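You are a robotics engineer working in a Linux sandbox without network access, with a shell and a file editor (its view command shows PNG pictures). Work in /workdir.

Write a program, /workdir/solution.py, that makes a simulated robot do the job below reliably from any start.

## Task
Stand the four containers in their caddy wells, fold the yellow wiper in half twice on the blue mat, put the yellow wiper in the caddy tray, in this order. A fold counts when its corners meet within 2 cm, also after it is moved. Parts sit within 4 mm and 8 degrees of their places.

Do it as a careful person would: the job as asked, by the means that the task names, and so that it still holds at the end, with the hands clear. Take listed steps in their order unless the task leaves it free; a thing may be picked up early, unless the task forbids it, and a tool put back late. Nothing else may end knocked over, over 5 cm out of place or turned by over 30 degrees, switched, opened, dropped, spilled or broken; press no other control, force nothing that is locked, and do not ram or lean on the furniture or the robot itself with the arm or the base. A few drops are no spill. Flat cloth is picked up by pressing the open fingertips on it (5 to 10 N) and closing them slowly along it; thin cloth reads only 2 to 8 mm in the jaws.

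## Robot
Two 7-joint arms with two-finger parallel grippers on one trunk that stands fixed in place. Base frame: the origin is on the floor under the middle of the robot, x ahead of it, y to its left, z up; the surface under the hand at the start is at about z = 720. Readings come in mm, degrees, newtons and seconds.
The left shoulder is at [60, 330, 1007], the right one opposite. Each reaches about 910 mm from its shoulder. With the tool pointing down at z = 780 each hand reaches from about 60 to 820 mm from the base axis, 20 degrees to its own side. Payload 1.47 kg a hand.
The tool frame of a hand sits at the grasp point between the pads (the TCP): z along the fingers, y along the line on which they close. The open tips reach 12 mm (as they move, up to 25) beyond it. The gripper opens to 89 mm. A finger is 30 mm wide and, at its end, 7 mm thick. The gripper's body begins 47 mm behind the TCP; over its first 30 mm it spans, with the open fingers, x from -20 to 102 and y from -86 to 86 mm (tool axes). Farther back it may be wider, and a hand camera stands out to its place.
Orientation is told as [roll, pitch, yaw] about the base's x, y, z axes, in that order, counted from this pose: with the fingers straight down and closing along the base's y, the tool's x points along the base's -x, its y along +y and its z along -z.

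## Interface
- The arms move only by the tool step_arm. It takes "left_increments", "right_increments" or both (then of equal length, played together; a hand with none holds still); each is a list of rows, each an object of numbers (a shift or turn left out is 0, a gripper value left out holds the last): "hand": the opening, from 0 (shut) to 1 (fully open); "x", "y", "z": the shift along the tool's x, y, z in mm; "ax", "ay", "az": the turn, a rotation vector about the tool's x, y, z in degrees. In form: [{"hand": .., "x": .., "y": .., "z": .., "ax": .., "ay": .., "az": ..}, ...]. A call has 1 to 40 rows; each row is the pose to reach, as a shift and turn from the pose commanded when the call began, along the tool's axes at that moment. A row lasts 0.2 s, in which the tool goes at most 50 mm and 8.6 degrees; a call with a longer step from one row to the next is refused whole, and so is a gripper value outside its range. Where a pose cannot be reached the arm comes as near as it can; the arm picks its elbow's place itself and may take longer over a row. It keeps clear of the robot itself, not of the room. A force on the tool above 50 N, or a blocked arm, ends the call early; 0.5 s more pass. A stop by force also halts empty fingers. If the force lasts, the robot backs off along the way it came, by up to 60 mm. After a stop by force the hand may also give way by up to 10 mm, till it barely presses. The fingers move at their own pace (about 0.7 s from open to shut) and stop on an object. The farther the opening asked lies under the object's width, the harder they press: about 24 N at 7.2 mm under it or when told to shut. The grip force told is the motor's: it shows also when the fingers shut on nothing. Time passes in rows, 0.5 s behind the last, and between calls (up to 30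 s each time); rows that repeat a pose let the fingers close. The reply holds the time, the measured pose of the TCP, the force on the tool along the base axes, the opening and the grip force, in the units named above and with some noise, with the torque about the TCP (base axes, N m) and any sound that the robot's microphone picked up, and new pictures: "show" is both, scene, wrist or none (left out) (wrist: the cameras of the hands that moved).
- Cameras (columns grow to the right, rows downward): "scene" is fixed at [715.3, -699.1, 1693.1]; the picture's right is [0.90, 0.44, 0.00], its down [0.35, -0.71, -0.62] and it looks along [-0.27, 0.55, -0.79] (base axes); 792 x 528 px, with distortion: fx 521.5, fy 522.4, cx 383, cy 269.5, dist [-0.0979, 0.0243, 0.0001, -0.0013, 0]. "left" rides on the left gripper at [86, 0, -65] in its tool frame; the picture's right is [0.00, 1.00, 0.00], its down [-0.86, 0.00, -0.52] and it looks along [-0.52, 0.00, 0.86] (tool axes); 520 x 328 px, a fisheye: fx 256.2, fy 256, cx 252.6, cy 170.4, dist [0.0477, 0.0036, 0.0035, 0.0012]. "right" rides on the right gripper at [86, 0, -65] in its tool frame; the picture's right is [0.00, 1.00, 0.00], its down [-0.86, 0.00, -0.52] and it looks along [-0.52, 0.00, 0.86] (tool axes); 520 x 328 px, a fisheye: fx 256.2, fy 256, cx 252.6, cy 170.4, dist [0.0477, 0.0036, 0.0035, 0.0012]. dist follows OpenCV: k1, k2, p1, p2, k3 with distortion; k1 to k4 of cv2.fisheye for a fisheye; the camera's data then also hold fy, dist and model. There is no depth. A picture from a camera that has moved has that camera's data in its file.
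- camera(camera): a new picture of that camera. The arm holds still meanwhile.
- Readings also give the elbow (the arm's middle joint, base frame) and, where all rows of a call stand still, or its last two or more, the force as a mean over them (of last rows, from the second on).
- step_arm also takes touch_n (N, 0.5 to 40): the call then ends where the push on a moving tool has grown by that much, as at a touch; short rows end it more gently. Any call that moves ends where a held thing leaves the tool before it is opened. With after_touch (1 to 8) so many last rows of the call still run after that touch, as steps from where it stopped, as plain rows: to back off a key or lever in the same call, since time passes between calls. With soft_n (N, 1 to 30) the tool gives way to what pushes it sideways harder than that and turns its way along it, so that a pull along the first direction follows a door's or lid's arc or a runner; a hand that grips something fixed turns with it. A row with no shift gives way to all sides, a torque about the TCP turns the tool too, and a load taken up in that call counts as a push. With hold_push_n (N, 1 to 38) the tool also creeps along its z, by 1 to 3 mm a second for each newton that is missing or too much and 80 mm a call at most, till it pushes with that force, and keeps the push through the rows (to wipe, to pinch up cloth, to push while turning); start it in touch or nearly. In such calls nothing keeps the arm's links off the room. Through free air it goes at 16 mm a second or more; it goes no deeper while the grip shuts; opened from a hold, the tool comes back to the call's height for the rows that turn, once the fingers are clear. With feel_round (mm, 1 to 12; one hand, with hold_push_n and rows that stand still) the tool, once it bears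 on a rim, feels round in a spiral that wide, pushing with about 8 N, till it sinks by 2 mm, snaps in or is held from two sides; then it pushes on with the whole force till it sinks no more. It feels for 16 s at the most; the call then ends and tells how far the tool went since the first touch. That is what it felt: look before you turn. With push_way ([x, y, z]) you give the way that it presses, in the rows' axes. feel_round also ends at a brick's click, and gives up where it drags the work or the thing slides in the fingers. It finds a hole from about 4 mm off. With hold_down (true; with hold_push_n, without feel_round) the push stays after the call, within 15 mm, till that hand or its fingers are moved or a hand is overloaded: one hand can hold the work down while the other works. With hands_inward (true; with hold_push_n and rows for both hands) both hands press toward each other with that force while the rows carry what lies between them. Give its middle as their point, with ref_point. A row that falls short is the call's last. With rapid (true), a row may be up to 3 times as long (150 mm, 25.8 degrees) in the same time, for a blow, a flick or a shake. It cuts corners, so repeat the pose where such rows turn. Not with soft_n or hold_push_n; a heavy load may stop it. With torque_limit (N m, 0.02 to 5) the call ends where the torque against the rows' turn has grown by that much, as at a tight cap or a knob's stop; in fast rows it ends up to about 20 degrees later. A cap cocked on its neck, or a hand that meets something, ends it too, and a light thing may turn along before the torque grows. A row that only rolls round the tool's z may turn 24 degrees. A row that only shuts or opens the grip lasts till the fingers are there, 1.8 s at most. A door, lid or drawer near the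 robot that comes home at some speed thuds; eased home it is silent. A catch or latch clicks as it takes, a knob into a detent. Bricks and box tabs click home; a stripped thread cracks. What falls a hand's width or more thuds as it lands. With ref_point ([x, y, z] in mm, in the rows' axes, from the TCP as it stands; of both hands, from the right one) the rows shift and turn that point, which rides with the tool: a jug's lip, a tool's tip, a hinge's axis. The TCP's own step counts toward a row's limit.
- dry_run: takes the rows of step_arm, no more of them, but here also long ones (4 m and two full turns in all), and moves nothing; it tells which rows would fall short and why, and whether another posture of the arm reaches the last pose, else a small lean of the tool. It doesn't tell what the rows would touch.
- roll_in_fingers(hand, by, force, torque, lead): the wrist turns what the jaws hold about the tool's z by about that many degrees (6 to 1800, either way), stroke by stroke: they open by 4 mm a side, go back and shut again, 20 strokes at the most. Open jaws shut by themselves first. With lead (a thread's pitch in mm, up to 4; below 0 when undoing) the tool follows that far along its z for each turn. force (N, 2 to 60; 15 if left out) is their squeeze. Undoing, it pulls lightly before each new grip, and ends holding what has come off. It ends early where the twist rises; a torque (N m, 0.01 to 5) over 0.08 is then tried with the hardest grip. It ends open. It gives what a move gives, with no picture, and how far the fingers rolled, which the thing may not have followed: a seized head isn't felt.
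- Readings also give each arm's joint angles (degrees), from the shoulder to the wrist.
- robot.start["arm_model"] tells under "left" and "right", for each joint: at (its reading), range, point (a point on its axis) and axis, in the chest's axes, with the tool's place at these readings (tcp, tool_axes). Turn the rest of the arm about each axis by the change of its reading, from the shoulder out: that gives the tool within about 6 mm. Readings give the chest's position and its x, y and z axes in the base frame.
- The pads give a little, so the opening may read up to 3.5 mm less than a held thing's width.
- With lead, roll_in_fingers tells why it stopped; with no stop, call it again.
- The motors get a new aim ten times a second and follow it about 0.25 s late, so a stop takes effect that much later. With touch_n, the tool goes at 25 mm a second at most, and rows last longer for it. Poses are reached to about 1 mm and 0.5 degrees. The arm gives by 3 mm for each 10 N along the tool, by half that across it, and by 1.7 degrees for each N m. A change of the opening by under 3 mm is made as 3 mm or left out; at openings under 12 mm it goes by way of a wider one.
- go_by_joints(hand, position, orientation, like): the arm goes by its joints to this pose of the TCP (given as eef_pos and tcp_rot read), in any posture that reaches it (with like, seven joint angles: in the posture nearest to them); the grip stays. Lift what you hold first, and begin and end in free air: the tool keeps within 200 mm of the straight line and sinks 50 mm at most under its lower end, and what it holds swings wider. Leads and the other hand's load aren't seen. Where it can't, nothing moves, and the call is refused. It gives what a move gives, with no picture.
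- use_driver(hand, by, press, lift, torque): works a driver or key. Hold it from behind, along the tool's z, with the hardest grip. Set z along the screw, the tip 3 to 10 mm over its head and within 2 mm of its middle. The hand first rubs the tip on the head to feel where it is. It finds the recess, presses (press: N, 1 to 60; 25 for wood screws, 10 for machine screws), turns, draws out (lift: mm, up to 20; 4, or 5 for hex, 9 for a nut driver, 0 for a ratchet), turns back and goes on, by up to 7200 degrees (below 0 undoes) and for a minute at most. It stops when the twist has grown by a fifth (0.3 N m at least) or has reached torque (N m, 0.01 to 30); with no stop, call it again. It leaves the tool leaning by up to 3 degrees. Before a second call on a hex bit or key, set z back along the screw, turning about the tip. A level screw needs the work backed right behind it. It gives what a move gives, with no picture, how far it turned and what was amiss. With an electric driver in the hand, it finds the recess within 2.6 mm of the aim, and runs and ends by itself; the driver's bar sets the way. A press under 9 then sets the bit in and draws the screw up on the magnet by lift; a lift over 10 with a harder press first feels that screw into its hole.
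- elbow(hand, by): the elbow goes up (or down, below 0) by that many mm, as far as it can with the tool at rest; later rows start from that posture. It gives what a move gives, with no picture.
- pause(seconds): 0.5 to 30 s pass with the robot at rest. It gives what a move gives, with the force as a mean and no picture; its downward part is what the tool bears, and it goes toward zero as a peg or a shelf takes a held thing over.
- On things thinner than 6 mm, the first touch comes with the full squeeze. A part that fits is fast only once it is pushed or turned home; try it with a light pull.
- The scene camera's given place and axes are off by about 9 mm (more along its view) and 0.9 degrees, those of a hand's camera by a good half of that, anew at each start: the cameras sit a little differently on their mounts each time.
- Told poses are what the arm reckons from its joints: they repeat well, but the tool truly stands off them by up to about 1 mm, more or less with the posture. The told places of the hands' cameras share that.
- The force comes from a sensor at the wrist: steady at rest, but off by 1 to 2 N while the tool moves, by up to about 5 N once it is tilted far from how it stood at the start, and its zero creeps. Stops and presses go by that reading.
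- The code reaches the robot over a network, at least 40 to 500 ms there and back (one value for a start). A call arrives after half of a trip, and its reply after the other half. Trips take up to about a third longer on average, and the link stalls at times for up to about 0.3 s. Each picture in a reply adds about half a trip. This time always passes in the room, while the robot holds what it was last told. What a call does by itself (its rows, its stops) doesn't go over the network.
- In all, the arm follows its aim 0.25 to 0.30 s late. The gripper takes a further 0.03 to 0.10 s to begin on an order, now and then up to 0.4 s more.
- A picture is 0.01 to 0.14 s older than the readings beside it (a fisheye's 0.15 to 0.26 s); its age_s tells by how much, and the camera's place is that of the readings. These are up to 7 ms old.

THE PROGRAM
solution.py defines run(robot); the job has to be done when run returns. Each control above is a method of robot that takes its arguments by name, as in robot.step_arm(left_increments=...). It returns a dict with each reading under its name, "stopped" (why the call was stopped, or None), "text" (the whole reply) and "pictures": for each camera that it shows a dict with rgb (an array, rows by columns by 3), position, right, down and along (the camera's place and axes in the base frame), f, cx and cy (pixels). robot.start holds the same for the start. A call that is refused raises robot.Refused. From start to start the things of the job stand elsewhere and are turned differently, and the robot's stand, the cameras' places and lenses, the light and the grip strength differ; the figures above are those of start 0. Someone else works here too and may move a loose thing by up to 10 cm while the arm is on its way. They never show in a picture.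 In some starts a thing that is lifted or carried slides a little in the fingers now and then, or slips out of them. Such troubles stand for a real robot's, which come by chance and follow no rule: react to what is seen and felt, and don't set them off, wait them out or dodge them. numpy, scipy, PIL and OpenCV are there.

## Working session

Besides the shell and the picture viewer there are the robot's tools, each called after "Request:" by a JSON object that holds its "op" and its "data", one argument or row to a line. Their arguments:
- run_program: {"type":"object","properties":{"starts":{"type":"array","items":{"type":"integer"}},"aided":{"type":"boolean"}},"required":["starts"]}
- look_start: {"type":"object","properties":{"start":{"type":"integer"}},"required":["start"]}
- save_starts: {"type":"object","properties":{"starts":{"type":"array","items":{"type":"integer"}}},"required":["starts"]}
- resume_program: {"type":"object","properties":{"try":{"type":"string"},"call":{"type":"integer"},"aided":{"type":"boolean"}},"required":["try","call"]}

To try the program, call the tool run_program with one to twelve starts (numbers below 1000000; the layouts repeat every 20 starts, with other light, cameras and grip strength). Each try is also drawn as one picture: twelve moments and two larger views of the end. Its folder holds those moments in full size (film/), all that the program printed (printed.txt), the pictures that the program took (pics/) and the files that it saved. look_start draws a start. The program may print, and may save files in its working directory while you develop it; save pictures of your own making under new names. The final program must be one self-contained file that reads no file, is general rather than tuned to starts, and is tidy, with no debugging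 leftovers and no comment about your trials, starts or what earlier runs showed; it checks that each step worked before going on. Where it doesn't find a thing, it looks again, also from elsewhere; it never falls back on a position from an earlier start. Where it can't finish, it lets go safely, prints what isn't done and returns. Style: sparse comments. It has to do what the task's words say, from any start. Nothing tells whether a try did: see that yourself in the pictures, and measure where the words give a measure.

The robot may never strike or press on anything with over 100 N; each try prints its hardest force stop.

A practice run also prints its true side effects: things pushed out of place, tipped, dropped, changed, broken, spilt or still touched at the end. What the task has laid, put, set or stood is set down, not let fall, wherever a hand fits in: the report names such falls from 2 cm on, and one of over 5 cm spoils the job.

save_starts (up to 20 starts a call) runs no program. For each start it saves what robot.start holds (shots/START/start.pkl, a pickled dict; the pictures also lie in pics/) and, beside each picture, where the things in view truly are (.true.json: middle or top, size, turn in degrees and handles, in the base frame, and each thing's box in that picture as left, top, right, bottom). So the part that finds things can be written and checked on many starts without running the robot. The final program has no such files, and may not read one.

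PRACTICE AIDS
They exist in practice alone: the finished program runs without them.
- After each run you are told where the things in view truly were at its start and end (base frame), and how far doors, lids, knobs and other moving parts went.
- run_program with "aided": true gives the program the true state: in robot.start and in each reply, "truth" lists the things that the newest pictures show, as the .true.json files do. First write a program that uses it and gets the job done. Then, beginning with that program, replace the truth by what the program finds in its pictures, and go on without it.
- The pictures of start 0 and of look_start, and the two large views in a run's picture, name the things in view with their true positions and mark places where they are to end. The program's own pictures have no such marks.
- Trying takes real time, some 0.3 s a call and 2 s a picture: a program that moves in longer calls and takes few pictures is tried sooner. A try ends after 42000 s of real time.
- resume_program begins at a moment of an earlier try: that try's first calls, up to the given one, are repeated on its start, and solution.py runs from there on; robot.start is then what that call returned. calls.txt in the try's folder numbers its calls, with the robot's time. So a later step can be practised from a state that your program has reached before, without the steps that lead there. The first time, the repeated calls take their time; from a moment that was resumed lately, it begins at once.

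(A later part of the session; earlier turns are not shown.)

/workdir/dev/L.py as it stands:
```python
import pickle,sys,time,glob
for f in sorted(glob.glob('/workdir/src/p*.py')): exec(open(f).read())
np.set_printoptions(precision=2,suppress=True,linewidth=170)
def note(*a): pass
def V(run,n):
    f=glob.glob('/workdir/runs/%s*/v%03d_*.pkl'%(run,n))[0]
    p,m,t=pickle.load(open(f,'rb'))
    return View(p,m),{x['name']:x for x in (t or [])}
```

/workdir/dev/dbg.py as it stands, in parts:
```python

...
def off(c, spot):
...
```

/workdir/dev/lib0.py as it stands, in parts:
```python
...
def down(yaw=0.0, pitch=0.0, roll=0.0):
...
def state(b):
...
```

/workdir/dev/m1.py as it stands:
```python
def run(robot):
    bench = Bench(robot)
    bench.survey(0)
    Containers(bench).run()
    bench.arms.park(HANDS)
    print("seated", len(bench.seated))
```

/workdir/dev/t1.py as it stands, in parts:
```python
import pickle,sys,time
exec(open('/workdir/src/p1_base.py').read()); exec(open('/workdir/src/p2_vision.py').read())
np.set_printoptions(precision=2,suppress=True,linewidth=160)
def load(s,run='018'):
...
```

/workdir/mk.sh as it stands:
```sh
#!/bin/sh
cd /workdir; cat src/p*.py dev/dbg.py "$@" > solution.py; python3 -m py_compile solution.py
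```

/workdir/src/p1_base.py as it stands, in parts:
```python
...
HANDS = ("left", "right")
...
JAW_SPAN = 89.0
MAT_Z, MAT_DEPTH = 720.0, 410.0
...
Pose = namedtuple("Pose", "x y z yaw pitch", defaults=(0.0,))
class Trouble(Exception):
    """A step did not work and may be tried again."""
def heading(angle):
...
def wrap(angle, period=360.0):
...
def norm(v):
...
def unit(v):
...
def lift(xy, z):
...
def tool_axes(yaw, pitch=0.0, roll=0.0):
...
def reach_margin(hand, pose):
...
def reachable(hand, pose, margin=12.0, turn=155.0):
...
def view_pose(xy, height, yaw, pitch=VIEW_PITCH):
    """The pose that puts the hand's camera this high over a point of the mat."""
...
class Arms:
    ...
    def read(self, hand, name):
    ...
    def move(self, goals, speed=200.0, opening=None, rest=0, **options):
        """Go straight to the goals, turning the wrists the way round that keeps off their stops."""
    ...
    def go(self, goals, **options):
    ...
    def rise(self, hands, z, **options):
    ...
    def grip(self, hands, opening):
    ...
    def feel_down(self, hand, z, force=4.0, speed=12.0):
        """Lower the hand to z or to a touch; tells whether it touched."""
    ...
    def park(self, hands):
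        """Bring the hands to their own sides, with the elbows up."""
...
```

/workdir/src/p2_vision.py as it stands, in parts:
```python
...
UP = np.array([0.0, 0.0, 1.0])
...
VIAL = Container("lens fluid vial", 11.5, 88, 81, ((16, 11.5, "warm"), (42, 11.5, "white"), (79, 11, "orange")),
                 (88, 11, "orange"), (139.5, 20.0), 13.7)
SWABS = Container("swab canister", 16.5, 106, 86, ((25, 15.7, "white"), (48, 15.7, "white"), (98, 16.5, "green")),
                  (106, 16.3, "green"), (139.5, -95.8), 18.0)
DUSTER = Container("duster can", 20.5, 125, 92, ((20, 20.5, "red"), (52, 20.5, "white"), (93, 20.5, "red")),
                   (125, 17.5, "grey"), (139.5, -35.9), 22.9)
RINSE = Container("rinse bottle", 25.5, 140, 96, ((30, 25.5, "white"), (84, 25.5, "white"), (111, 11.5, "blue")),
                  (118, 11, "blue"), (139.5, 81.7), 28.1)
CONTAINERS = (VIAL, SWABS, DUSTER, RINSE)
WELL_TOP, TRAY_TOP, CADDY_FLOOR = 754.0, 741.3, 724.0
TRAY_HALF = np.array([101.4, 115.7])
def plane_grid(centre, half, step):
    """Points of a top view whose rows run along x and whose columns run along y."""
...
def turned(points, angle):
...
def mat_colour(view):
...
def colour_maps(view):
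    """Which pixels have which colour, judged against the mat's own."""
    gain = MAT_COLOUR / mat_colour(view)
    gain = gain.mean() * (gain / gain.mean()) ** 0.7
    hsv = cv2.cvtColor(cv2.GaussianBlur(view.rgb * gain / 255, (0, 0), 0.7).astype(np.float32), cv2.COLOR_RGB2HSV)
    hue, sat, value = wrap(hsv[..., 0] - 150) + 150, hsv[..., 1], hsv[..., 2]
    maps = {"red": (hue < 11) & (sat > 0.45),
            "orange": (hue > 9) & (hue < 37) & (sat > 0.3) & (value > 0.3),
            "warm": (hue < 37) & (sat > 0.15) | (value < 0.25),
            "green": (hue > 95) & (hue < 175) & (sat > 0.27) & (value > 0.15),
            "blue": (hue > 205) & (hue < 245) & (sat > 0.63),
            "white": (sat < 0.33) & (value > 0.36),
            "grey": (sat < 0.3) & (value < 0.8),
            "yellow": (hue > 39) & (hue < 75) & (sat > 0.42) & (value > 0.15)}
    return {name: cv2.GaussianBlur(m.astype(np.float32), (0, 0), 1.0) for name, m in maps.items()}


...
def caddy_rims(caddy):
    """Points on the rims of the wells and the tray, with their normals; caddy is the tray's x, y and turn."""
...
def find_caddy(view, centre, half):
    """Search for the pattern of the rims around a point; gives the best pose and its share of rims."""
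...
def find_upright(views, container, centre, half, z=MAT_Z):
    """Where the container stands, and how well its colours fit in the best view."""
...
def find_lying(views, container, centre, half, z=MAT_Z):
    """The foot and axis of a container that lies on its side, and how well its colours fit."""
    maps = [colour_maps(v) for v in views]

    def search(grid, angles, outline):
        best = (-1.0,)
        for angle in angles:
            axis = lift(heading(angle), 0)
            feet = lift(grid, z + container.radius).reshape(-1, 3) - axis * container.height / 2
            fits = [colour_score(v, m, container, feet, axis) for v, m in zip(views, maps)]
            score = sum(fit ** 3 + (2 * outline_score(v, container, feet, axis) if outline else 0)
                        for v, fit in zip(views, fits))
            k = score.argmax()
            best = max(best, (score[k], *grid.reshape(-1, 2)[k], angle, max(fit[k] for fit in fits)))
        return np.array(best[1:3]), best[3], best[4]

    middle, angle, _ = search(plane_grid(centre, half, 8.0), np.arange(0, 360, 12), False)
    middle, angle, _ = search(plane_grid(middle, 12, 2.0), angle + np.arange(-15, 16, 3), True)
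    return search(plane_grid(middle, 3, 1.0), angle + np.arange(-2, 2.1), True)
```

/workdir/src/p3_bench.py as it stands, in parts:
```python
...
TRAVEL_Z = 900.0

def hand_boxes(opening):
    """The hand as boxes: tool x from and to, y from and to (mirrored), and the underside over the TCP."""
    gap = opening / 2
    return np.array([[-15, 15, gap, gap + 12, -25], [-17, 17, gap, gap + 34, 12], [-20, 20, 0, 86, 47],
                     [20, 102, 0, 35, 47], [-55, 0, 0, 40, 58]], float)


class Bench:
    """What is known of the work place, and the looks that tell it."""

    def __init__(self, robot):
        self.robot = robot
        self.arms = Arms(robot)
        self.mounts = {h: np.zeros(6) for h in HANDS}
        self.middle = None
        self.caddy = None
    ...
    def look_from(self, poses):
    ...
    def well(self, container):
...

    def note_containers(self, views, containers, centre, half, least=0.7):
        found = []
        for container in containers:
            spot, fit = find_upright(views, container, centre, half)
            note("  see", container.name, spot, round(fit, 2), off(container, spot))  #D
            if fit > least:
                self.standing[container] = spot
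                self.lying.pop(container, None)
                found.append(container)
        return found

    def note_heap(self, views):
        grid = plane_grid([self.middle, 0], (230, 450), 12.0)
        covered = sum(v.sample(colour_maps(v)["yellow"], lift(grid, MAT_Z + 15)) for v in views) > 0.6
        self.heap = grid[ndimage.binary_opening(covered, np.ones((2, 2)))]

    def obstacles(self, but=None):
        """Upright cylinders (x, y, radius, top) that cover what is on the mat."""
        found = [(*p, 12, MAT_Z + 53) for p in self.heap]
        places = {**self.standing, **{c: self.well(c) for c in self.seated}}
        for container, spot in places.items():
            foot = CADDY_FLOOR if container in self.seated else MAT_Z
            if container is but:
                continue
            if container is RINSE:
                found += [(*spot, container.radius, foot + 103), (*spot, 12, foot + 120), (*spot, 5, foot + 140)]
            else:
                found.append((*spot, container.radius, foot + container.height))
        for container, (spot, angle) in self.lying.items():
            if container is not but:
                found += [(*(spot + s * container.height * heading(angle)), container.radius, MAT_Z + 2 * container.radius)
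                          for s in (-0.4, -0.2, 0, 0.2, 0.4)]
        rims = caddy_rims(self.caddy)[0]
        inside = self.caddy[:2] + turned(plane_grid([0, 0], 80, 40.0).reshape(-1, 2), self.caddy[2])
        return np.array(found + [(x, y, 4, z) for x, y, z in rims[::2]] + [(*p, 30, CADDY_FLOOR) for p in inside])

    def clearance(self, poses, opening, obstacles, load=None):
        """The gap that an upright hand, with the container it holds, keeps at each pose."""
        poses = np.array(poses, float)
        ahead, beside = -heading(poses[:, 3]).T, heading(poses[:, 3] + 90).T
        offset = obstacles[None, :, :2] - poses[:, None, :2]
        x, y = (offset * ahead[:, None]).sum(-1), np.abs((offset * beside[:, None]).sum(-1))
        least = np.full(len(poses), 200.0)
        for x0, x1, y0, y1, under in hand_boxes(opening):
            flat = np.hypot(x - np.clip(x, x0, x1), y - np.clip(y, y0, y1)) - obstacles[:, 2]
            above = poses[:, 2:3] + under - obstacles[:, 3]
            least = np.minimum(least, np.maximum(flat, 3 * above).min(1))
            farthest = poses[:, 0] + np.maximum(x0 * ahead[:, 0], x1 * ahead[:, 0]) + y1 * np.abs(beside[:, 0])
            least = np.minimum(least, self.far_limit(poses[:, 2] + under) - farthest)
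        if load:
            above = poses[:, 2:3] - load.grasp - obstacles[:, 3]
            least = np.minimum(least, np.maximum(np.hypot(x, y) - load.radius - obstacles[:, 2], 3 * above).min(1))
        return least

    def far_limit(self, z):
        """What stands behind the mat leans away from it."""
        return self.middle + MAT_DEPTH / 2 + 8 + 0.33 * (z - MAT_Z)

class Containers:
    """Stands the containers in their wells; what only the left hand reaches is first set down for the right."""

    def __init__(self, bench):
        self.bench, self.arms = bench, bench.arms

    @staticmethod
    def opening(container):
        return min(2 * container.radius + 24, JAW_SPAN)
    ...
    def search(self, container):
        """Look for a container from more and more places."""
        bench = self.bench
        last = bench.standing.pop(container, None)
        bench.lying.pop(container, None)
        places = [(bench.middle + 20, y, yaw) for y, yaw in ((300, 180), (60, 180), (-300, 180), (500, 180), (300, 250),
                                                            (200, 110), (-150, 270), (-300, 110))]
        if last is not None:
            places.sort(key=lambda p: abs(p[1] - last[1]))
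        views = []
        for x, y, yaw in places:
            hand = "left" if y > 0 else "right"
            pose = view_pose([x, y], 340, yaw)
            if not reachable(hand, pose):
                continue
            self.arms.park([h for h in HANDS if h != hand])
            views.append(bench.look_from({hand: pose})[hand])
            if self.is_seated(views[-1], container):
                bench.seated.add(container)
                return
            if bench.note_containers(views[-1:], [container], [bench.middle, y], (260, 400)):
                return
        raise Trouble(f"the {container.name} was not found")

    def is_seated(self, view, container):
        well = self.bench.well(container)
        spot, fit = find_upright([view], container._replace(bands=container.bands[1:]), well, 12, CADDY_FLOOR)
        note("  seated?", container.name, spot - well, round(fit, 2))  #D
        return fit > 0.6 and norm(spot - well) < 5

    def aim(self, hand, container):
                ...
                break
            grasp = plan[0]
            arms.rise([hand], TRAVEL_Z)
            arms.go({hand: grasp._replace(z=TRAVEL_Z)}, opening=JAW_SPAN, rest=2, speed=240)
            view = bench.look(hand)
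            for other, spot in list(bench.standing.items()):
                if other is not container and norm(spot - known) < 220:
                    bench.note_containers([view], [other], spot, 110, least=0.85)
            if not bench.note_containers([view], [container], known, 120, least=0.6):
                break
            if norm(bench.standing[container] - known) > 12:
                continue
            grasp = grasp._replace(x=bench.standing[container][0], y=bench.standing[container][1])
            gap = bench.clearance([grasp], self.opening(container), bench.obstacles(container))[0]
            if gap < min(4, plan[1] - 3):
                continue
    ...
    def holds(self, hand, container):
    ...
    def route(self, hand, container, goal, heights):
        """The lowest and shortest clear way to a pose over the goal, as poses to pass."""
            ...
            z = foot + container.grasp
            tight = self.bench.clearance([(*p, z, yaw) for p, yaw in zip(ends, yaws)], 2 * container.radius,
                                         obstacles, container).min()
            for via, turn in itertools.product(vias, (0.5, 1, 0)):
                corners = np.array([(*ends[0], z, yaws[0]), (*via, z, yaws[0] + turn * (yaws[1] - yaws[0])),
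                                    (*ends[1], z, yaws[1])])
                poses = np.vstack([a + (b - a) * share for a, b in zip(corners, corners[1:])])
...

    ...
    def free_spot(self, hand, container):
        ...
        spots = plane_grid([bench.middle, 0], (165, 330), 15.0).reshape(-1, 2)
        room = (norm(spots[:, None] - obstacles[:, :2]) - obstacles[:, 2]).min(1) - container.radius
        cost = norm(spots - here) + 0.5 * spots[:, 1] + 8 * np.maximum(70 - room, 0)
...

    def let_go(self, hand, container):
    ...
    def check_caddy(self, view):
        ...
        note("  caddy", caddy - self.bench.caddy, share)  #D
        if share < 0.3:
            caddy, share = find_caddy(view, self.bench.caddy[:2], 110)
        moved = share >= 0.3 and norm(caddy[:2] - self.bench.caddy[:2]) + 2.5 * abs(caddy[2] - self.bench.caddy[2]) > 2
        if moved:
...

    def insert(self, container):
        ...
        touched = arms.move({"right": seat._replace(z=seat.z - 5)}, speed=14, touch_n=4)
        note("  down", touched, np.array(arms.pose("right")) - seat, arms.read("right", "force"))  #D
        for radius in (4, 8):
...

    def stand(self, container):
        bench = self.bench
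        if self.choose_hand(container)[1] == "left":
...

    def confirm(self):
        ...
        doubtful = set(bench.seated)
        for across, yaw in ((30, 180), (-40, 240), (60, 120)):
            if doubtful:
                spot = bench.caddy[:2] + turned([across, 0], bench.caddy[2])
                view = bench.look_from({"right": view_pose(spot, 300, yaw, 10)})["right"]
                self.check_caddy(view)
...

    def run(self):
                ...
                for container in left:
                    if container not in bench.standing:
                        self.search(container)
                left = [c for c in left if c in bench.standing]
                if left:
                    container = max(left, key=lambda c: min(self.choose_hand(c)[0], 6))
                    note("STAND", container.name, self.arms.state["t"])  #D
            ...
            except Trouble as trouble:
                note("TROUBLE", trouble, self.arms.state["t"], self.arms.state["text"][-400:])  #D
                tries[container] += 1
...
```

View /workdir/dev/m.png

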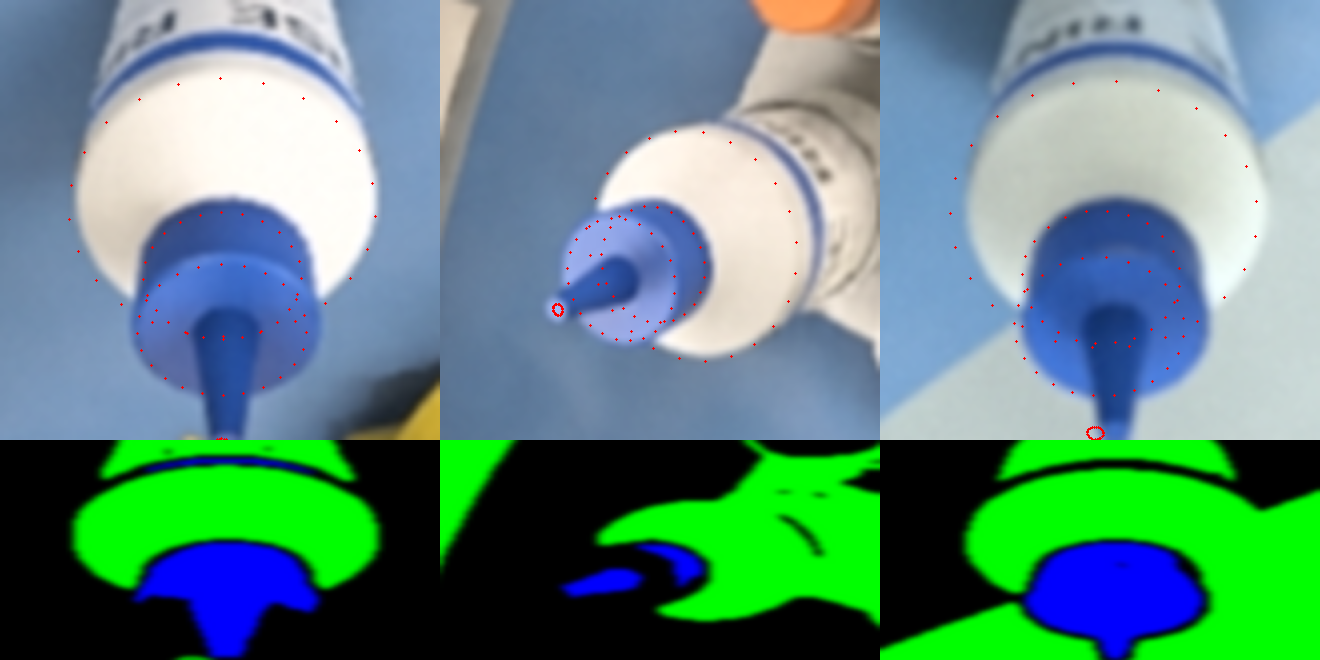

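```bash
cd /workdir; python3 - <<'E'
s=open('src/p2_vision.py').read()
s=s.replace('(111, 11.5, "blue")),\n                  (118, 11, "blue")','(110, 12.6, "blue")),\n                  (117, 12.6, "blue")')
s=s.replace('''    maps = {"red"''','''    mat_hue = cv2.cvtColor((mat_colour(view) * gain / 255).astype(np.float32)[None, None], cv2.COLOR_RGB2HSV)[0, 0, 0]
    maps = {"red"''')
s=s.replace('''"blue": (hue > 205) & (hue < 245) & (sat > 0.63),''','''"blue": (hue < 255) & ((hue > 205) & (sat > 0.63) | (hue > mat_hue + 8) & (sat > 0.25)),''')
s=s.replace('"""The foot and axis of a container that lies on its side, and how well its colours fit."""','"""The middle and heading (foot to top) of a container that lies on its side, and how well its colours fit."""')
open('src/p2_vision.py','w').write(s)

s=open('src/p3_bench.py').read()
a=s.index("def hand_boxes"); b=s.index("class Bench")
s=s[:a]+'''def hand_boxes(opening, load=None):
    """The hand and its load as boxes in the tool frame (lower and upper corners, y mirrored)."""
    gap = opening / 2
    boxes = [[(-15, gap, -12), (15, gap + 12, 25)], [(-17, gap, -47), (17, gap + 34, -12)],
             [(-20, 0, -150), (20, 86, -47)], [(20, 0, -110), (102, 35, -47)], [(-55, 0, -260), (50, 50, -58)]]
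    if load:
        boxes.append([(-0.85 * load.radius, 0, -20), (0.85 * load.radius, load.radius, load.grasp)])
    return np.array(boxes, float)


def container_points(container, foot, axis=UP):
    """Points all over a container."""
    side = unit(np.cross(axis, [0.0, 1.0, 0.0] if axis[2] > 0.5 else UP))
    ring = heading(np.arange(0, 360, 36)).T @ np.array([side, np.cross(axis, side)])
    body = 90 if container is RINSE else container.height
    rings = [(h, container.radius) for h in np.linspace(10, body, 5)] + [(container.height, 2.0), container.lid[:2]]
    return np.concatenate([foot + h * axis + r * ring for h, r in rings])


'''+s[b:]
a=s.index("    def obstacles("); b=s.index("class Containers")
s=s[:a]+'''    def obstacles(self, but=None):
        """Points on everything that stands on the mat."""
        found = [lift(self.heap, MAT_Z + 53), caddy_rims(self.caddy)[0]]
        found += [container_points(c, lift(spot, MAT_Z)) for c, spot in self.standing.items() if c is not but]
        found += [container_points(c, lift(self.well(c), CADDY_FLOOR)) for c in self.seated if c is not but]
        for container, (middle, angle) in self.lying.items():
            if container is not but:
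                foot = lift(middle - heading(angle) * container.height / 2, self.ground(middle) + container.radius)
                found.append(container_points(container, foot, lift(heading(angle), 0)))
        return np.concatenate(found)

    def in_tray(self, spot, margin=0.0):
        return np.all(np.abs(turned(spot - self.caddy[:2], -self.caddy[2])) < TRAY_HALF - margin, -1)

    def ground(self, spot):
        return CADDY_FLOOR if self.in_tray(spot) else MAT_Z

    def clearance(self, poses, opening, obstacles, load=None):
        """The gap that the hand keeps at each pose; a gap along the tool counts threefold."""
        poses = np.array(poses, float)
        axes = Rotation.from_euler("yz", poses[:, [4, 3]], degrees=True).as_matrix() * [-1, 1, -1]
        near = obstacles[norm(obstacles[:, None, :2] - poses[::4, :2]).min(1) < 260]
        local = (near - poses[:, None, :3]) @ axes
        local[..., 1] = np.abs(local[..., 1])
        least = np.full(len(poses), 100.0)
        for low, high in hand_boxes(opening, load):
            least = np.minimum(least, norm((local - np.clip(local, low, high)) * [1, 1, 3]).min(1, initial=100))
            corners = np.array(list(itertools.product((low[0], high[0]), (-high[1], high[1]), (low[2], high[2]))))
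            corners = corners @ axes.transpose(0, 2, 1) + poses[:, None, :3]
            least = np.minimum(least, (self.far_limit(corners[..., 2]) - corners[..., 0]).min(1))
        return least

    def far_limit(self, z):
        """What stands behind the mat leans away from it."""
        return self.middle + MAT_DEPTH / 2 + 8 + 0.33 * (z - MAT_Z)

    def on_mat(self, spot, margin):
        return np.abs(spot[..., 0] - self.middle) < MAT_DEPTH / 2 - margin


'''+s[b:]
s=s.replace("least=0.7):","least=0.6):")
s=s.replace("(*p, z, yaw) for p, yaw in zip(ends, yaws)","(*p, z, yaw, 0) for p, yaw in zip(ends, yaws)")
s=s.replace('''                corners = np.array([(*ends[0], z, yaws[0]), (*via, z, yaws[0] + turn * (yaws[1] - yaws[0])),
                                    (*ends[1], z, yaws[1])])''','''                corners = np.array([(*ends[0], z, yaws[0], 0), (*via, z, yaws[0] + turn * (yaws[1] - yaws[0]), 0),
                                    (*ends[1], z, yaws[1], 0)])''')
s=s.replace("(norm(spots[:, None] - obstacles[:, :2]) - obstacles[:, 2]).min(1) - container.radius","norm(spots[:, None] - obstacles[:, :2]).min(1) - container.radius\n        room[bench.in_tray(spots)] = 0")
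s=s.replace('''for across, yaw in ((30, 180), (-40, 240), (60, 120)):
            if doubtful:
                spot = bench.caddy[:2] + turned([across, 0], bench.caddy[2])
                view = bench.look_from({"right": view_pose(spot, 300, yaw, 10)})["right"]''','''for spot, yaw in (((0, 10), 270), ((20, -40), 90), ((190, 0), 180)):
            if doubtful:
                pose = view_pose(bench.caddy[:2] + turned(spot, bench.caddy[2]), 370, yaw, 15)
                view = bench.look_from({"right": pose})["right"]''')
s=s.replace("return fit > 0.6 and norm(spot - well) < 5","return fit > 0.6 and norm(spot - well) < 9")
s=s.replace('note("  down", touched,','note("  down", bool(touched),').replace(', self.arms.state["text"][-400:])  #D',')  #D')
s=s.replace('note("TROUBLE", trouble,','note("TROUBLE", str(trouble)[:90], np.array(self.arms.pose("left")), np.array(self.arms.pose("right")),')
s=s.replace('''        if share < 0.3:
            caddy, share = find_caddy(view, self.bench.caddy[:2], 110)
        moved = share >= 0.3 and''','''        if share < 0.25:
            caddy, share = find_caddy(view, self.bench.caddy[:2], 110)
        moved = share >= 0.3 and''')
open('src/p3_bench.py','w').write(s)
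E
python3 - <<'E'
exec(open('/workdir/dev/L.py').read())
for n in (6,7,8,14,39,41,45,47,49):
    v,T=V('020',n); t=T['rinse bottle']; c=np.array(t['centre'][:2]); z=t['foot_top_z'][0]
    p,q=find_upright([v],RINSE,c+3,60,z); print(n,p-c,round(q,2))
class R: start=None
b=Bench(R()); b.middle=480; b.caddy=np.array([420,-290,0.]); b.standing={SWABS:np.array([596,254.]),VIAL:np.array([564,187.])}; b.seated={RINSE,DUSTER}
t=time.time();print(b.clearance([Pose(564,187,801,y) for y in range(0,360,20)],47,b.obstacles(VIAL)),time.time()-t)
print(b.clearance([Pose(*b.well(VIAL),805,y) for y in (90,270)],39,b.obstacles(VIAL)))
print(tool_axes(30,20)-Rotation.from_euler("yz",[20,30],degrees=True).as_matrix()*[-1,1,-1])
E
./mk.sh dev/m1.py
```

```text
6 [-61. -61.] 0.0
7 [-1.13 -0.28] 0.26
8 [3.46 4.48] 0.33
14 [ 0.04 -0.19] 0.97
39 [1.38 1.53] 1.0
41 [0.67 0.55] 1.0
45 [1.34 0.58] 1.0
47 [ 1.05 -0.31] 0.99
49 [ 0.84 -0.49] 1.0
[ 1.65 20.12 34.12 43.37 38.65 27.09  8.89  0.    0.    1.65 20.12 34.12 43.37 38.65 27.09  8.89  0.    0.  ] 0.0015180110931396484
[4.8 0. ]
[[0. 0. 0.]
 [0. 0. 0.]
 [0. 0. 0.]]
```

```bash
cd /workdir; python3 - <<'E'
s=open('src/p3_bench.py').read()
s=s.replace('''            if bench.note_containers(views[-1:], [container], [bench.middle, y], (260, 400)):
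                return
''','''            bench.note_containers(views[-1:], [container], [bench.middle, y], (260, 400), least=0.72)
            if container in bench.standing or bench.note_lying(views[-1], container, [bench.middle, y], (240, 330)):
                return
''')
s=s.replace('''    def note_heap(''','''    def note_lying(self, view, container, centre, half):
        middle, angle, fit = find_lying([view], container, centre, half)
        note("  lying?", container.name, middle, angle, round(fit, 2), off(container, middle))  #D
        if fit > 0.75:
            self.lying[container] = middle, angle
        return fit > 0.75

    def note_heap(''')
s=s.replace('''    def stand(self, container):
''','''    def raising(self, container, middle, angle):
        """Poses that take a lying container with a slanted hand, turn it upright and set it down."""
        ground = self.bench.ground(middle)
        length = min(0.57 * container.height, 62) + 31 - container.radius
        take = Pose(*(middle + heading(angle) * (length - container.height / 2)), ground + 31, angle, 45)
        high = take._replace(z=ground + length + 30)
        return [take, high, high._replace(pitch=0), high._replace(pitch=-45), take._replace(z=ground + length, pitch=-45)]

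    def can_raise(self, hand, container, middle, angle):
        bench, poses = self.bench, self.raising(container, middle, angle)
        return (not bench.in_tray(middle, -60) and bench.on_mat(np.array(poses[0][:2]), 45)
                and all(reachable(hand, p, 30, 125) for p in poses + [poses[0]._replace(z=TRAVEL_Z)])
                and bench.clearance(poses, JAW_SPAN, bench.obstacles(container)).min() > 15)

    def look_at_lying(self, container):
        """The hand that reaches the lying container, and its grasp from above after a look from there."""
        bench = self.bench
        for _ in range(3):
            middle, angle = bench.lying[container]
            options = [(h, Pose(*middle, bench.ground(middle) + 28, angle + turn)) for h in HANDS for turn in (0, 180)]
            options = [o for o in options if reachable(*o) and reachable(o[0], o[1]._replace(z=TRAVEL_Z))]
            if not options:
                break
            gaps = bench.clearance([p for _, p in options], self.opening(container), bench.obstacles(container))
            hand, grasp = options[np.argmax(np.minimum(gaps, 15) + 0.02 * np.array([reach_margin(*o) for o in options]))]
            self.arms.park([h for h in HANDS if h != hand])
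            view = bench.look_from({hand: grasp._replace(z=TRAVEL_Z)})[hand]
            if not bench.note_lying(view, container, middle, 120):
                break
            seen, heads = bench.lying[container]
            if norm(seen - middle) < 15 and abs(wrap(heads - angle)) < 15:
                return hand, Pose(*seen, grasp.z, grasp.yaw + wrap(heads - angle))
        raise Trouble(f"the {container.name} cannot be taken where it lies")

    def take_lying(self, hand, container, grasp):
        self.arms.go({hand: grasp._replace(z=TRAVEL_Z)}, opening=self.opening(container))
        self.arms.go({hand: grasp._replace(z=grasp.z + 70)}, speed=120)
        self.arms.feel_down(hand, grasp.z, 5, 25)
        self.arms.grip([hand], 2 * container.radius - 9)
        if not self.holds(hand, container):
            raise Trouble(f"the {container.name} is not in the fingers")

    def lay_for_raising(self, hand, container, grasp):
        """Move a lying container to where a slanted hand has room for it."""
        bench = self.bench
        middle, angle = bench.lying[container]
        spots = plane_grid([bench.middle, 0], (150, 510), 30.0).reshape(-1, 2)
        spots = spots[norm(spots[:, None] - bench.obstacles(container)[:, :2]).min(1) > 95]
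        for spot, heads in itertools.product(spots[np.argsort(norm(spots - middle))], (90, 270, 135, 225, 180)):
            goal = Pose(*spot, MAT_Z + 28, grasp.yaw + heads - angle)
            if reachable(hand, goal._replace(z=TRAVEL_Z), 25) and self.can_raise(hand, container, spot, heads):
                break
        else:
            raise Trouble(f"there is no room to stand the {container.name} up")
        self.take_lying(hand, container, grasp)
        for pose in (self.arms.pose(hand)._replace(z=TRAVEL_Z), goal._replace(z=TRAVEL_Z), goal._replace(z=goal.z + 25)):
            self.arms.go({hand: pose}, speed=130)
        self.arms.feel_down(hand, goal.z - 3, 3)
        self.let_go(hand, container)
        bench.lying[container] = spot, heads

    def stand_up(self, container):
        bench, arms = self.bench, self.arms
        for _ in range(3):
            hand, grasp = self.look_at_lying(container)
            hands = [h for h in (hand, *HANDS) if self.can_raise(h, container, *bench.lying[container])]
            if hands:
                break
            self.lay_for_raising(hand, container, grasp)
        else:
            raise Trouble(f"the {container.name} cannot be stood up")
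        hand = hands[0]
        take, *turn, put = self.raising(container, *bench.lying[container])
        arms.park([h for h in HANDS if h != hand])
        self.take_lying(hand, container, take)
        for pose in turn:
            arms.go({hand: pose}, speed=80)
        arms.feel_down(hand, put.z - 10, 3)
        arms.grip([hand], self.opening(container))
        arms.move({hand: Pose(*(put[:2] - 60 * heading(put.yaw)), put.z + 60, put.yaw, put.pitch)}, speed=80)
        arms.rise([hand], TRAVEL_Z + 30)
        del bench.lying[container]
        bench.standing[container] = put[:2] + (31 - container.radius) * heading(put.yaw)

    def stand(self, container):
''')
s=s.replace('''                    if container not in bench.standing:
                        self.search(container)
''','''                    if container not in bench.standing:
                        self.search(container)
                    if container in bench.lying:
                        self.stand_up(container)
''')
open('src/p3_bench.py','w').write(s)
E
./mk.sh dev/m1.py
```

```text
(no output)
```

Request:
{"op": "run_program", "data": {
  "starts": [1,2,6,13,17,19],
  "aided": true
}}

```text
start 1: the program ran to its end; ended at 191 s after 100 calls; force stops 0; side effects: none; picture: runs/021_start1/film.png
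truly, at the start (base frame, mm): rinse bottle middle [343.0, 126.0, 790.0], turned -60.0 degrees; swab canister middle [566.0, 89.0, 773.0], turned -132.0 degrees; duster can middle [453.0, 232.0, 782.0], turned -147.0 degrees; lens fluid vial middle [318.0, 339.0, 764.0], turned -117.0 degrees; yellow wiper middle [400.0, -111.0, 734.0], its own corners [[453.0, -55.0, 721.0], [497.0, -142.0, 741.0], [294.0, -183.0, 721.0], [370.0, -31.0, 721.0]], 31% lying open; blue mat top [430.0, -80.0, 720.0], turned -90.0 degrees; caddy tray top [370.0, -390.0, 724.0], turned -90.0 degrees; wipe-down caddy middle [406.0, -390.0, 737.0], turned -90.0 degrees; laser line leaflet middle [741.0, -100.0, 853.0], turned 90.0 degrees
truly, at the end (base frame, mm): rinse bottle middle [510.0, -308.0, 794.0], turned -60.0 degrees; swab canister middle [510.0, -487.0, 777.0], turned -133.0 degrees; duster can middle [510.0, -428.0, 786.0], turned -147.0 degrees; lens fluid vial middle [510.0, -371.0, 768.0], turned -107.0 degrees; yellow wiper middle [400.0, -111.0, 734.0], its own corners [[453.0, -55.0, 721.0], [497.0, -142.0, 741.0], [294.0, -183.0, 721.0], [370.0, -31.0, 721.0]], 31% lying open; blue mat top [430.0, -80.0, 720.0], turned -90.0 degrees; caddy tray top [370.0, -391.0, 724.0], turned -90.0 degrees; wipe-down caddy middle [406.0, -391.0, 737.0], turned -90.0 degrees
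seated 4

start 2: the program ran to its end; ended at 288 s after 135 calls; force stops 0; side effects: none; picture: runs/021_start2/film.png
truly, at the start (base frame, mm): rinse bottle middle [534.0, 233.0, 790.0], turned 167.0 degrees; swab canister middle [510.0, 351.0, 773.0], turned 172.0 degrees; duster can middle [476.0, 4.0, 782.0], turned 101.0 degrees; lens fluid vial middle [697.0, 252.0, 764.0], turned -51.0 degrees; yellow wiper middle [505.0, -146.0, 736.0], its own corners [[585.0, -83.0, 721.0], [602.0, -179.0, 734.0], [393.0, -183.0, 721.0], [498.0, -63.0, 721.0]], 31% lying open; blue mat top [530.0, -130.0, 720.0], turned -90.0 degrees; caddy tray top [470.0, -440.0, 724.0], turned -90.0 degrees; wipe-down caddy middle [506.0, -440.0, 737.0], turned -90.0 degrees; laser line leaflet middle [841.0, -150.0, 853.0], turned 90.0 degrees
truly, at the end (base frame, mm): rinse bottle middle [610.0, -359.0, 794.0], turned 168.0 degrees; swab canister middle [609.0, -537.0, 777.0], turned 151.0 degrees; duster can middle [610.0, -477.0, 786.0], turned 101.0 degrees; lens fluid vial middle [611.0, -422.0, 768.0], turned -51.0 degrees; yellow wiper middle [506.0, -146.0, 736.0], its own corners [[585.0, -83.0, 721.0], [602.0, -179.0, 734.0], [393.0, -183.0, 721.0], [498.0, -63.0, 721.0]], 31% lying open; blue mat top [530.0, -130.0, 720.0], turned -90.0 degrees; caddy tray top [470.0, -441.0, 724.0], turned -90.0 degrees; wipe-down caddy middle [506.0, -441.0, 737.0], turned -90.0 degrees
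seated 4

start 6: the program ran to its end; ended at 177 s after 102 calls; force stops 0; side effects: none; picture: runs/021_start6/film.png
truly, at the start (base frame, mm): rinse bottle middle [402.0, 107.0, 790.0], turned -30.0 degrees; swab canister middle [481.0, 242.0, 773.0], turned 169.0 degrees; duster can middle [234.0, 170.0, 782.0], turned 155.0 degrees; lens fluid vial middle [296.0, 182.0, 764.0], turned -133.0 degrees; yellow wiper middle [373.0, -86.0, 734.0], its own corners [[412.0, -49.0, 721.0], [462.0, -110.0, 733.0], [278.0, -150.0, 721.0], [330.0, -8.0, 721.0]], 30% lying open; blue mat top [430.0, -80.0, 720.0], turned -90.0 degrees; caddy tray top [370.0, -390.0, 724.0], turned -90.0 degrees; wipe-down caddy middle [406.0, -390.0, 737.0], turned -90.0 degrees; laser line leaflet middle [741.0, -100.0, 853.0], turned 90.0 degrees
truly, at the end (base frame, mm): rinse bottle middle [510.0, -308.0, 794.0], turned -30.0 degrees; swab canister middle [510.0, -487.0, 777.0], turned 169.0 degrees; duster can middle [510.0, -428.0, 786.0], turned 155.0 degrees; lens fluid vial middle [510.0, -370.0, 768.0], turned -63.0 degrees; yellow wiper middle [373.0, -86.0, 734.0], its own corners [[412.0, -49.0, 721.0], [462.0, -110.0, 733.0], [278.0, -150.0, 721.0], [330.0, -8.0, 721.0]], 30% lying open; blue mat top [430.0, -80.0, 720.0], turned -90.0 degrees; caddy tray top [370.0, -390.0, 724.0], turned -90.0 degrees; wipe-down caddy middle [406.0, -390.0, 737.0], turned -90.0 degrees
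seated 4

start 13: the program crashed; ended at 8 s after 4 calls; force stops 0; side effects: none; picture: runs/021_start13/film.png
truly, at the start (base frame, mm): rinse bottle middle [541.0, 324.0, 790.0], turned 76.0 degrees; swab canister middle [665.0, 438.0, 773.0], turned 163.0 degrees; duster can middle [573.0, 107.0, 782.0], turned 47.0 degrees; lens fluid vial middle [525.0, 190.0, 764.0], turned 122.0 degrees; yellow wiper middle [642.0, -35.0, 736.0], its own corners [[656.0, 39.0, 721.0], [734.0, -16.0, 743.0], [582.0, -142.0, 721.0], [589.0, 25.0, 721.0]], 29% lying open; blue mat top [630.0, -30.0, 720.0], turned -90.0 degrees; caddy tray top [570.0, -340.0, 724.0], turned -90.0 degrees; wipe-down caddy middle [606.0, -340.0, 737.0], turned -90.0 degrees
truly, at the end (base frame, mm): rinse bottle middle [541.0, 324.0, 790.0], turned 76.0 degrees; swab canister middle [665.0, 438.0, 773.0], turned 163.0 degrees; duster can middle [573.0, 107.0, 782.0], turned 47.0 degrees; lens fluid vial middle [525.0, 190.0, 764.0], turned 122.0 degrees; yellow wiper middle [642.0, -35.0, 736.0], its own corners [[656.0, 39.0, 721.0], [734.0, -16.0, 743.0], [582.0, -142.0, 721.0], [589.0, 25.0, 721.0]], 29% lying open; blue mat top [630.0, -30.0, 720.0], turned -90.0 degrees; caddy tray top [570.0, -340.0, 724.0], turned -90.0 degrees; wipe-down caddy middle [606.0, -340.0, 737.0], turned -90.0 degrees
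Traceback (most recent call last):
  File "solution.py", line 1008, in run
    bench.survey(0)
    ~~~~~~~~~~~~^^^
  File "solution.py", line 573, in survey
    raise Trouble("the caddy was not found")
<run_path>.Trouble: the caddy was not found

start 17: the program ran to its end; ended at 269 s after 164 calls; force stops 0; side effects: none; picture: runs/021_start17/film.png
truly, at the start (base frame, mm): rinse bottle middle [724.0, 423.0, 790.0], turned -171.0 degrees; swab canister middle [587.0, 311.0, 773.0], turned -24.0 degrees; duster can middle [563.0, 140.0, 782.0], turned -151.0 degrees; lens fluid vial middle [467.0, 288.0, 764.0], turned -84.0 degrees; yellow wiper middle [460.0, -71.0, 735.0], its own corners [[490.0, -8.0, 721.0], [555.0, -80.0, 732.0], [378.0, -155.0, 721.0], [401.0, 9.0, 721.0]], 33% lying open; blue mat top [530.0, -30.0, 720.0], turned -90.0 degrees; caddy tray top [470.0, -340.0, 724.0], turned -90.0 degrees; wipe-down caddy middle [506.0, -340.0, 737.0], turned -90.0 degrees
truly, at the end (base frame, mm): rinse bottle middle [610.0, -258.0, 794.0], turned -9.0 degrees; swab canister middle [609.0, -436.0, 777.0], turned -24.0 degrees; duster can middle [610.0, -377.0, 786.0], turned -151.0 degrees; lens fluid vial middle [609.0, -320.0, 768.0], turned -80.0 degrees; yellow wiper middle [460.0, -71.0, 735.0], its own corners [[490.0, -8.0, 721.0], [555.0, -80.0, 732.0], [378.0, -155.0, 721.0], [401.0, 9.0, 721.0]], 33% lying open; blue mat top [530.0, -30.0, 720.0], turned -90.0 degrees; caddy tray top [470.0, -340.0, 724.0], turned -90.0 degrees; wipe-down caddy middle [506.0, -340.0, 737.0], turned -90.0 degrees
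seated 4

start 19: the program ran to its end; ended at 357 s after 177 calls; force stops 0; side effects: none; picture: runs/021_start19/film.png
truly, at the start (base frame, mm): rinse bottle middle [611.0, 225.0, 790.0], turned 47.0 degrees; swab canister middle [396.0, 7.0, 773.0], turned -69.0 degrees; duster can middle [412.0, 257.0, 782.0], turned 147.0 degrees; lens fluid vial middle [278.0, 313.0, 764.0], turned -142.0 degrees; yellow wiper middle [387.0, -151.0, 736.0], its own corners [[418.0, -104.0, 721.0], [475.0, -167.0, 734.0], [302.0, -249.0, 721.0], [351.0, -72.0, 721.0]], 30% lying open; blue mat top [430.0, -130.0, 720.0], turned -90.0 degrees; caddy tray top [370.0, -440.0, 724.0], turned -90.0 degrees; wipe-down caddy middle [406.0, -440.0, 737.0], turned -90.0 degrees; laser line leaflet middle [741.0, -150.0, 853.0], turned 90.0 degrees
truly, at the end (base frame, mm): rinse bottle middle [510.0, -359.0, 794.0], turned 38.0 degrees; swab canister middle [510.0, -536.0, 777.0], turned -70.0 degrees; duster can middle [511.0, -476.0, 786.0], turned 147.0 degrees; lens fluid vial middle [511.0, -420.0, 768.0], turned -134.0 degrees; yellow wiper middle [386.0, -152.0, 736.0], its own corners [[419.0, -104.0, 721.0], [475.0, -167.0, 734.0], [302.0, -249.0, 721.0], [354.0, -73.0, 722.0]], 30% lying open; blue mat top [430.0, -130.0, 720.0], turned -90.0 degrees; caddy tray top [370.0, -440.0, 724.0], turned -90.0 degrees; wipe-down caddy middle [406.0, -440.0, 737.0], turned -90.0 degrees
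seated 4
```

```bash
cd /workdir; for d in runs/021*; do echo "== $d"; grep -E "TROUBLE|near|feel|down|lying|STAND" $d/log.txt | sed -e 's/lens fluid //; s/ canister//; s/ bottle//; s/ can / /' | cut -c1-150 | grep -v STAND | awk '/near/{printf "%s%s%s%s y%d; ", $2,$(NF-5),$(NF-4),"",$(NF-2); next} {print}'; done
```

```text
== runs/021_start1
vial[0.6,-1.3]) y180; vial[-0.3,0.5]) y270;   down True [ 0.1 -0.3  0.   0.2  0.3] [-0.1  0.   0.5]
swab[0.5,0.8]) y270;   down True [ 0.1 -0.4  0.1 -0.1  0.1] [-0.1 -0.1  0.2]
duster[0.6,0.9]) y270;   down True [ 0.4 -0.4  0.3 -0.2  0. ] [-0.3 -0.1 -0.3]
rinse[-0.4,-0.7]) y270;   down True [-0.  -0.8  1.1 -0.1 -0.2] [ 0.  -0.4 -2.3]
== runs/021_start13
== runs/021_start17
vial[2.0,-0.8]) y180; vial[0.4,0.4]) y270;   down True [ 0.2  0.1 -0.5  0.  -0.1] [ 0.4  0.2 -0.1]
swab[1.3,-1.4]) y180; swab[-0.3,0.1]) y270;   down True [ 0.8  0.2  0.4 -0.1  0.1] [0.2 0.  0. ]
duster[0.5,0.2]) y270;   down True [0.7 0.  0.6 0.  0. ] [ 0.6  0.2 -0.7]
rinse[0.1,-0.0]) y320; TROUBLE a move ended early (stopped in row 6 (left hand): the held thing left the tool; the comman [573.6 104.1 878.5 289.9  -0.1] [ 380.7 -479.7 1021
  lying? rinse [567.  34.] 267.00 0.94 ('v22', [0.0, 1.0])
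  lying? rinse [567.  33.] 267.00 1.00 ('v23', [0.0, 0.0])
  lying? rinse [586.  92.] 101.00 0.93 ('v24', [-3.0, -31.0])
  lying? rinse [588. 121.] 91.00 0.93 ('v25', [-1.0, -2.0])
  lying? rinse [588. 121.] 90.00 0.97 ('v26', [-1.0, -2.0])
rinse[0.2,-0.2]) y270;   down True [ 0.7 -0.3 -0.2  0.2  0. ] [ 0.4 -0.1 -2.5]
== runs/021_start19
vial[-0.1,1.4]) y270; TROUBLE a move ended early (stopped in row 9 (right hand): the held thing left the tool; the comma [ 379.   550.2 1019.3  180.1    0.1] [338.7  37.6 8
vial[0.1,0.7]) y270;   down True [ 1.   0.5 -0.8 -0.  -0.3] [-0.1  0.1  0. ]
swab[-0.3,1.1]) y270;   down True [ 0.3 -0.   0.1 -0.1 -0.1] [-0.1  0.3 -0.2]
duster[0.4,0.9]) y270; TROUBLE a move ended early (stopped in row 9 (right hand): the held thing left the tool; the comma [ 381.7  548.8 1020.8  179.8    0.3] [411.5 258.6 9
  lying? duster [395.4 224. ] 248.00 0.18 ('v18', [-18.6, -33.0])
duster[-0.1,1.1]) y270;   down True [ 0.8 -0.3 -0.4  0.2 -0.1] [-0.1  0.2 -0.4]
rinse[-0.6,1.5]) y30; rinse[-0.1,-0.4]) y270; TROUBLE a move ended early (stopped in row 4 (right hand): the held thing left the tool; the comma [ 379.1  549.5 1019.1  179.9    0.1] [564.4 118.2 8
  lying? rinse [534.4  31. ] 250.00 0.96 ('v27', [-0.6, 0.0])
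  lying? rinse [535.4  32. ] 250.00 1.00 ('v28', [0.4, 1.0])
TROUBLE a move ended early (stopped in row 1 (left hand): the held thing left the tool; the comman [536.7  35.  816.9 249.9  43.3] [ 381.5 -479.1 1020
  lying? rinse [540.4  58. ] 247.00 0.98 ('v29', [-0.6, 1.0])
  lying? rinse [552.4  85. ] 247.00 1.00 ('v30', [11.4, 28.0])
  lying? rinse [541.4  58. ] 247.00 0.99 ('v31', [0.4, 1.0])
  lying? rinse [541.4  59. ] 247.00 1.00 ('v32', [0.4, 2.0])
rinse[0.7,0.1]) y270;   down True [-0.6  0.2  0.7  0.1  0.2] [-0.6  0.8 -2.8]
== runs/021_start2
vial[-1.5,0.3]) y40; vial[1.4,0.9]) y270;   down True [ 1.1 -0.  -0.2 -0.1  0. ] [ 0.1 -0.1  0.7]
swab[-0.1,-0.8]) y180; swab[0.9,0.8]) y270;   down True [-0.5 -0.3 -0.4 -0.1  0. ] [-0.4  0.2  1.3]
duster[0.8,0.7]) y270;   down True [ 0.6  0.1 -0.1 -0.2  0.1] [-0.3  0.3  0.4]
rinse[-1.0,-0.8]) y180; rinse[1.1,0.3]) y270;   down True [ 0.1  0.1 -0.1  0.2  0. ] [-0.5  0.3 -1.5]
== runs/021_start6
vial[-0.0,-0.2]) y200;   down True [ 0.4  0.1 -0.3  0.4  0.1] [0.  0.2 0.2]
swab[0.3,-0.6]) y180; swab[0.0,0.4]) y270;   down True [ 0.3 -0.2  0.5  0.  -0.1] [0.  0.1 0. ]
duster[-0.7,1.3]) y270;   down True [-0.2 -0.5 -0.3  0.  -0.2] [0.6 0.3 0.3]
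rinse[-1.0,-0.1]) y270;   down True [ 0.  -0.4 -0.1  0.   0.1] [ 0.3  0.2 -1.3]
```

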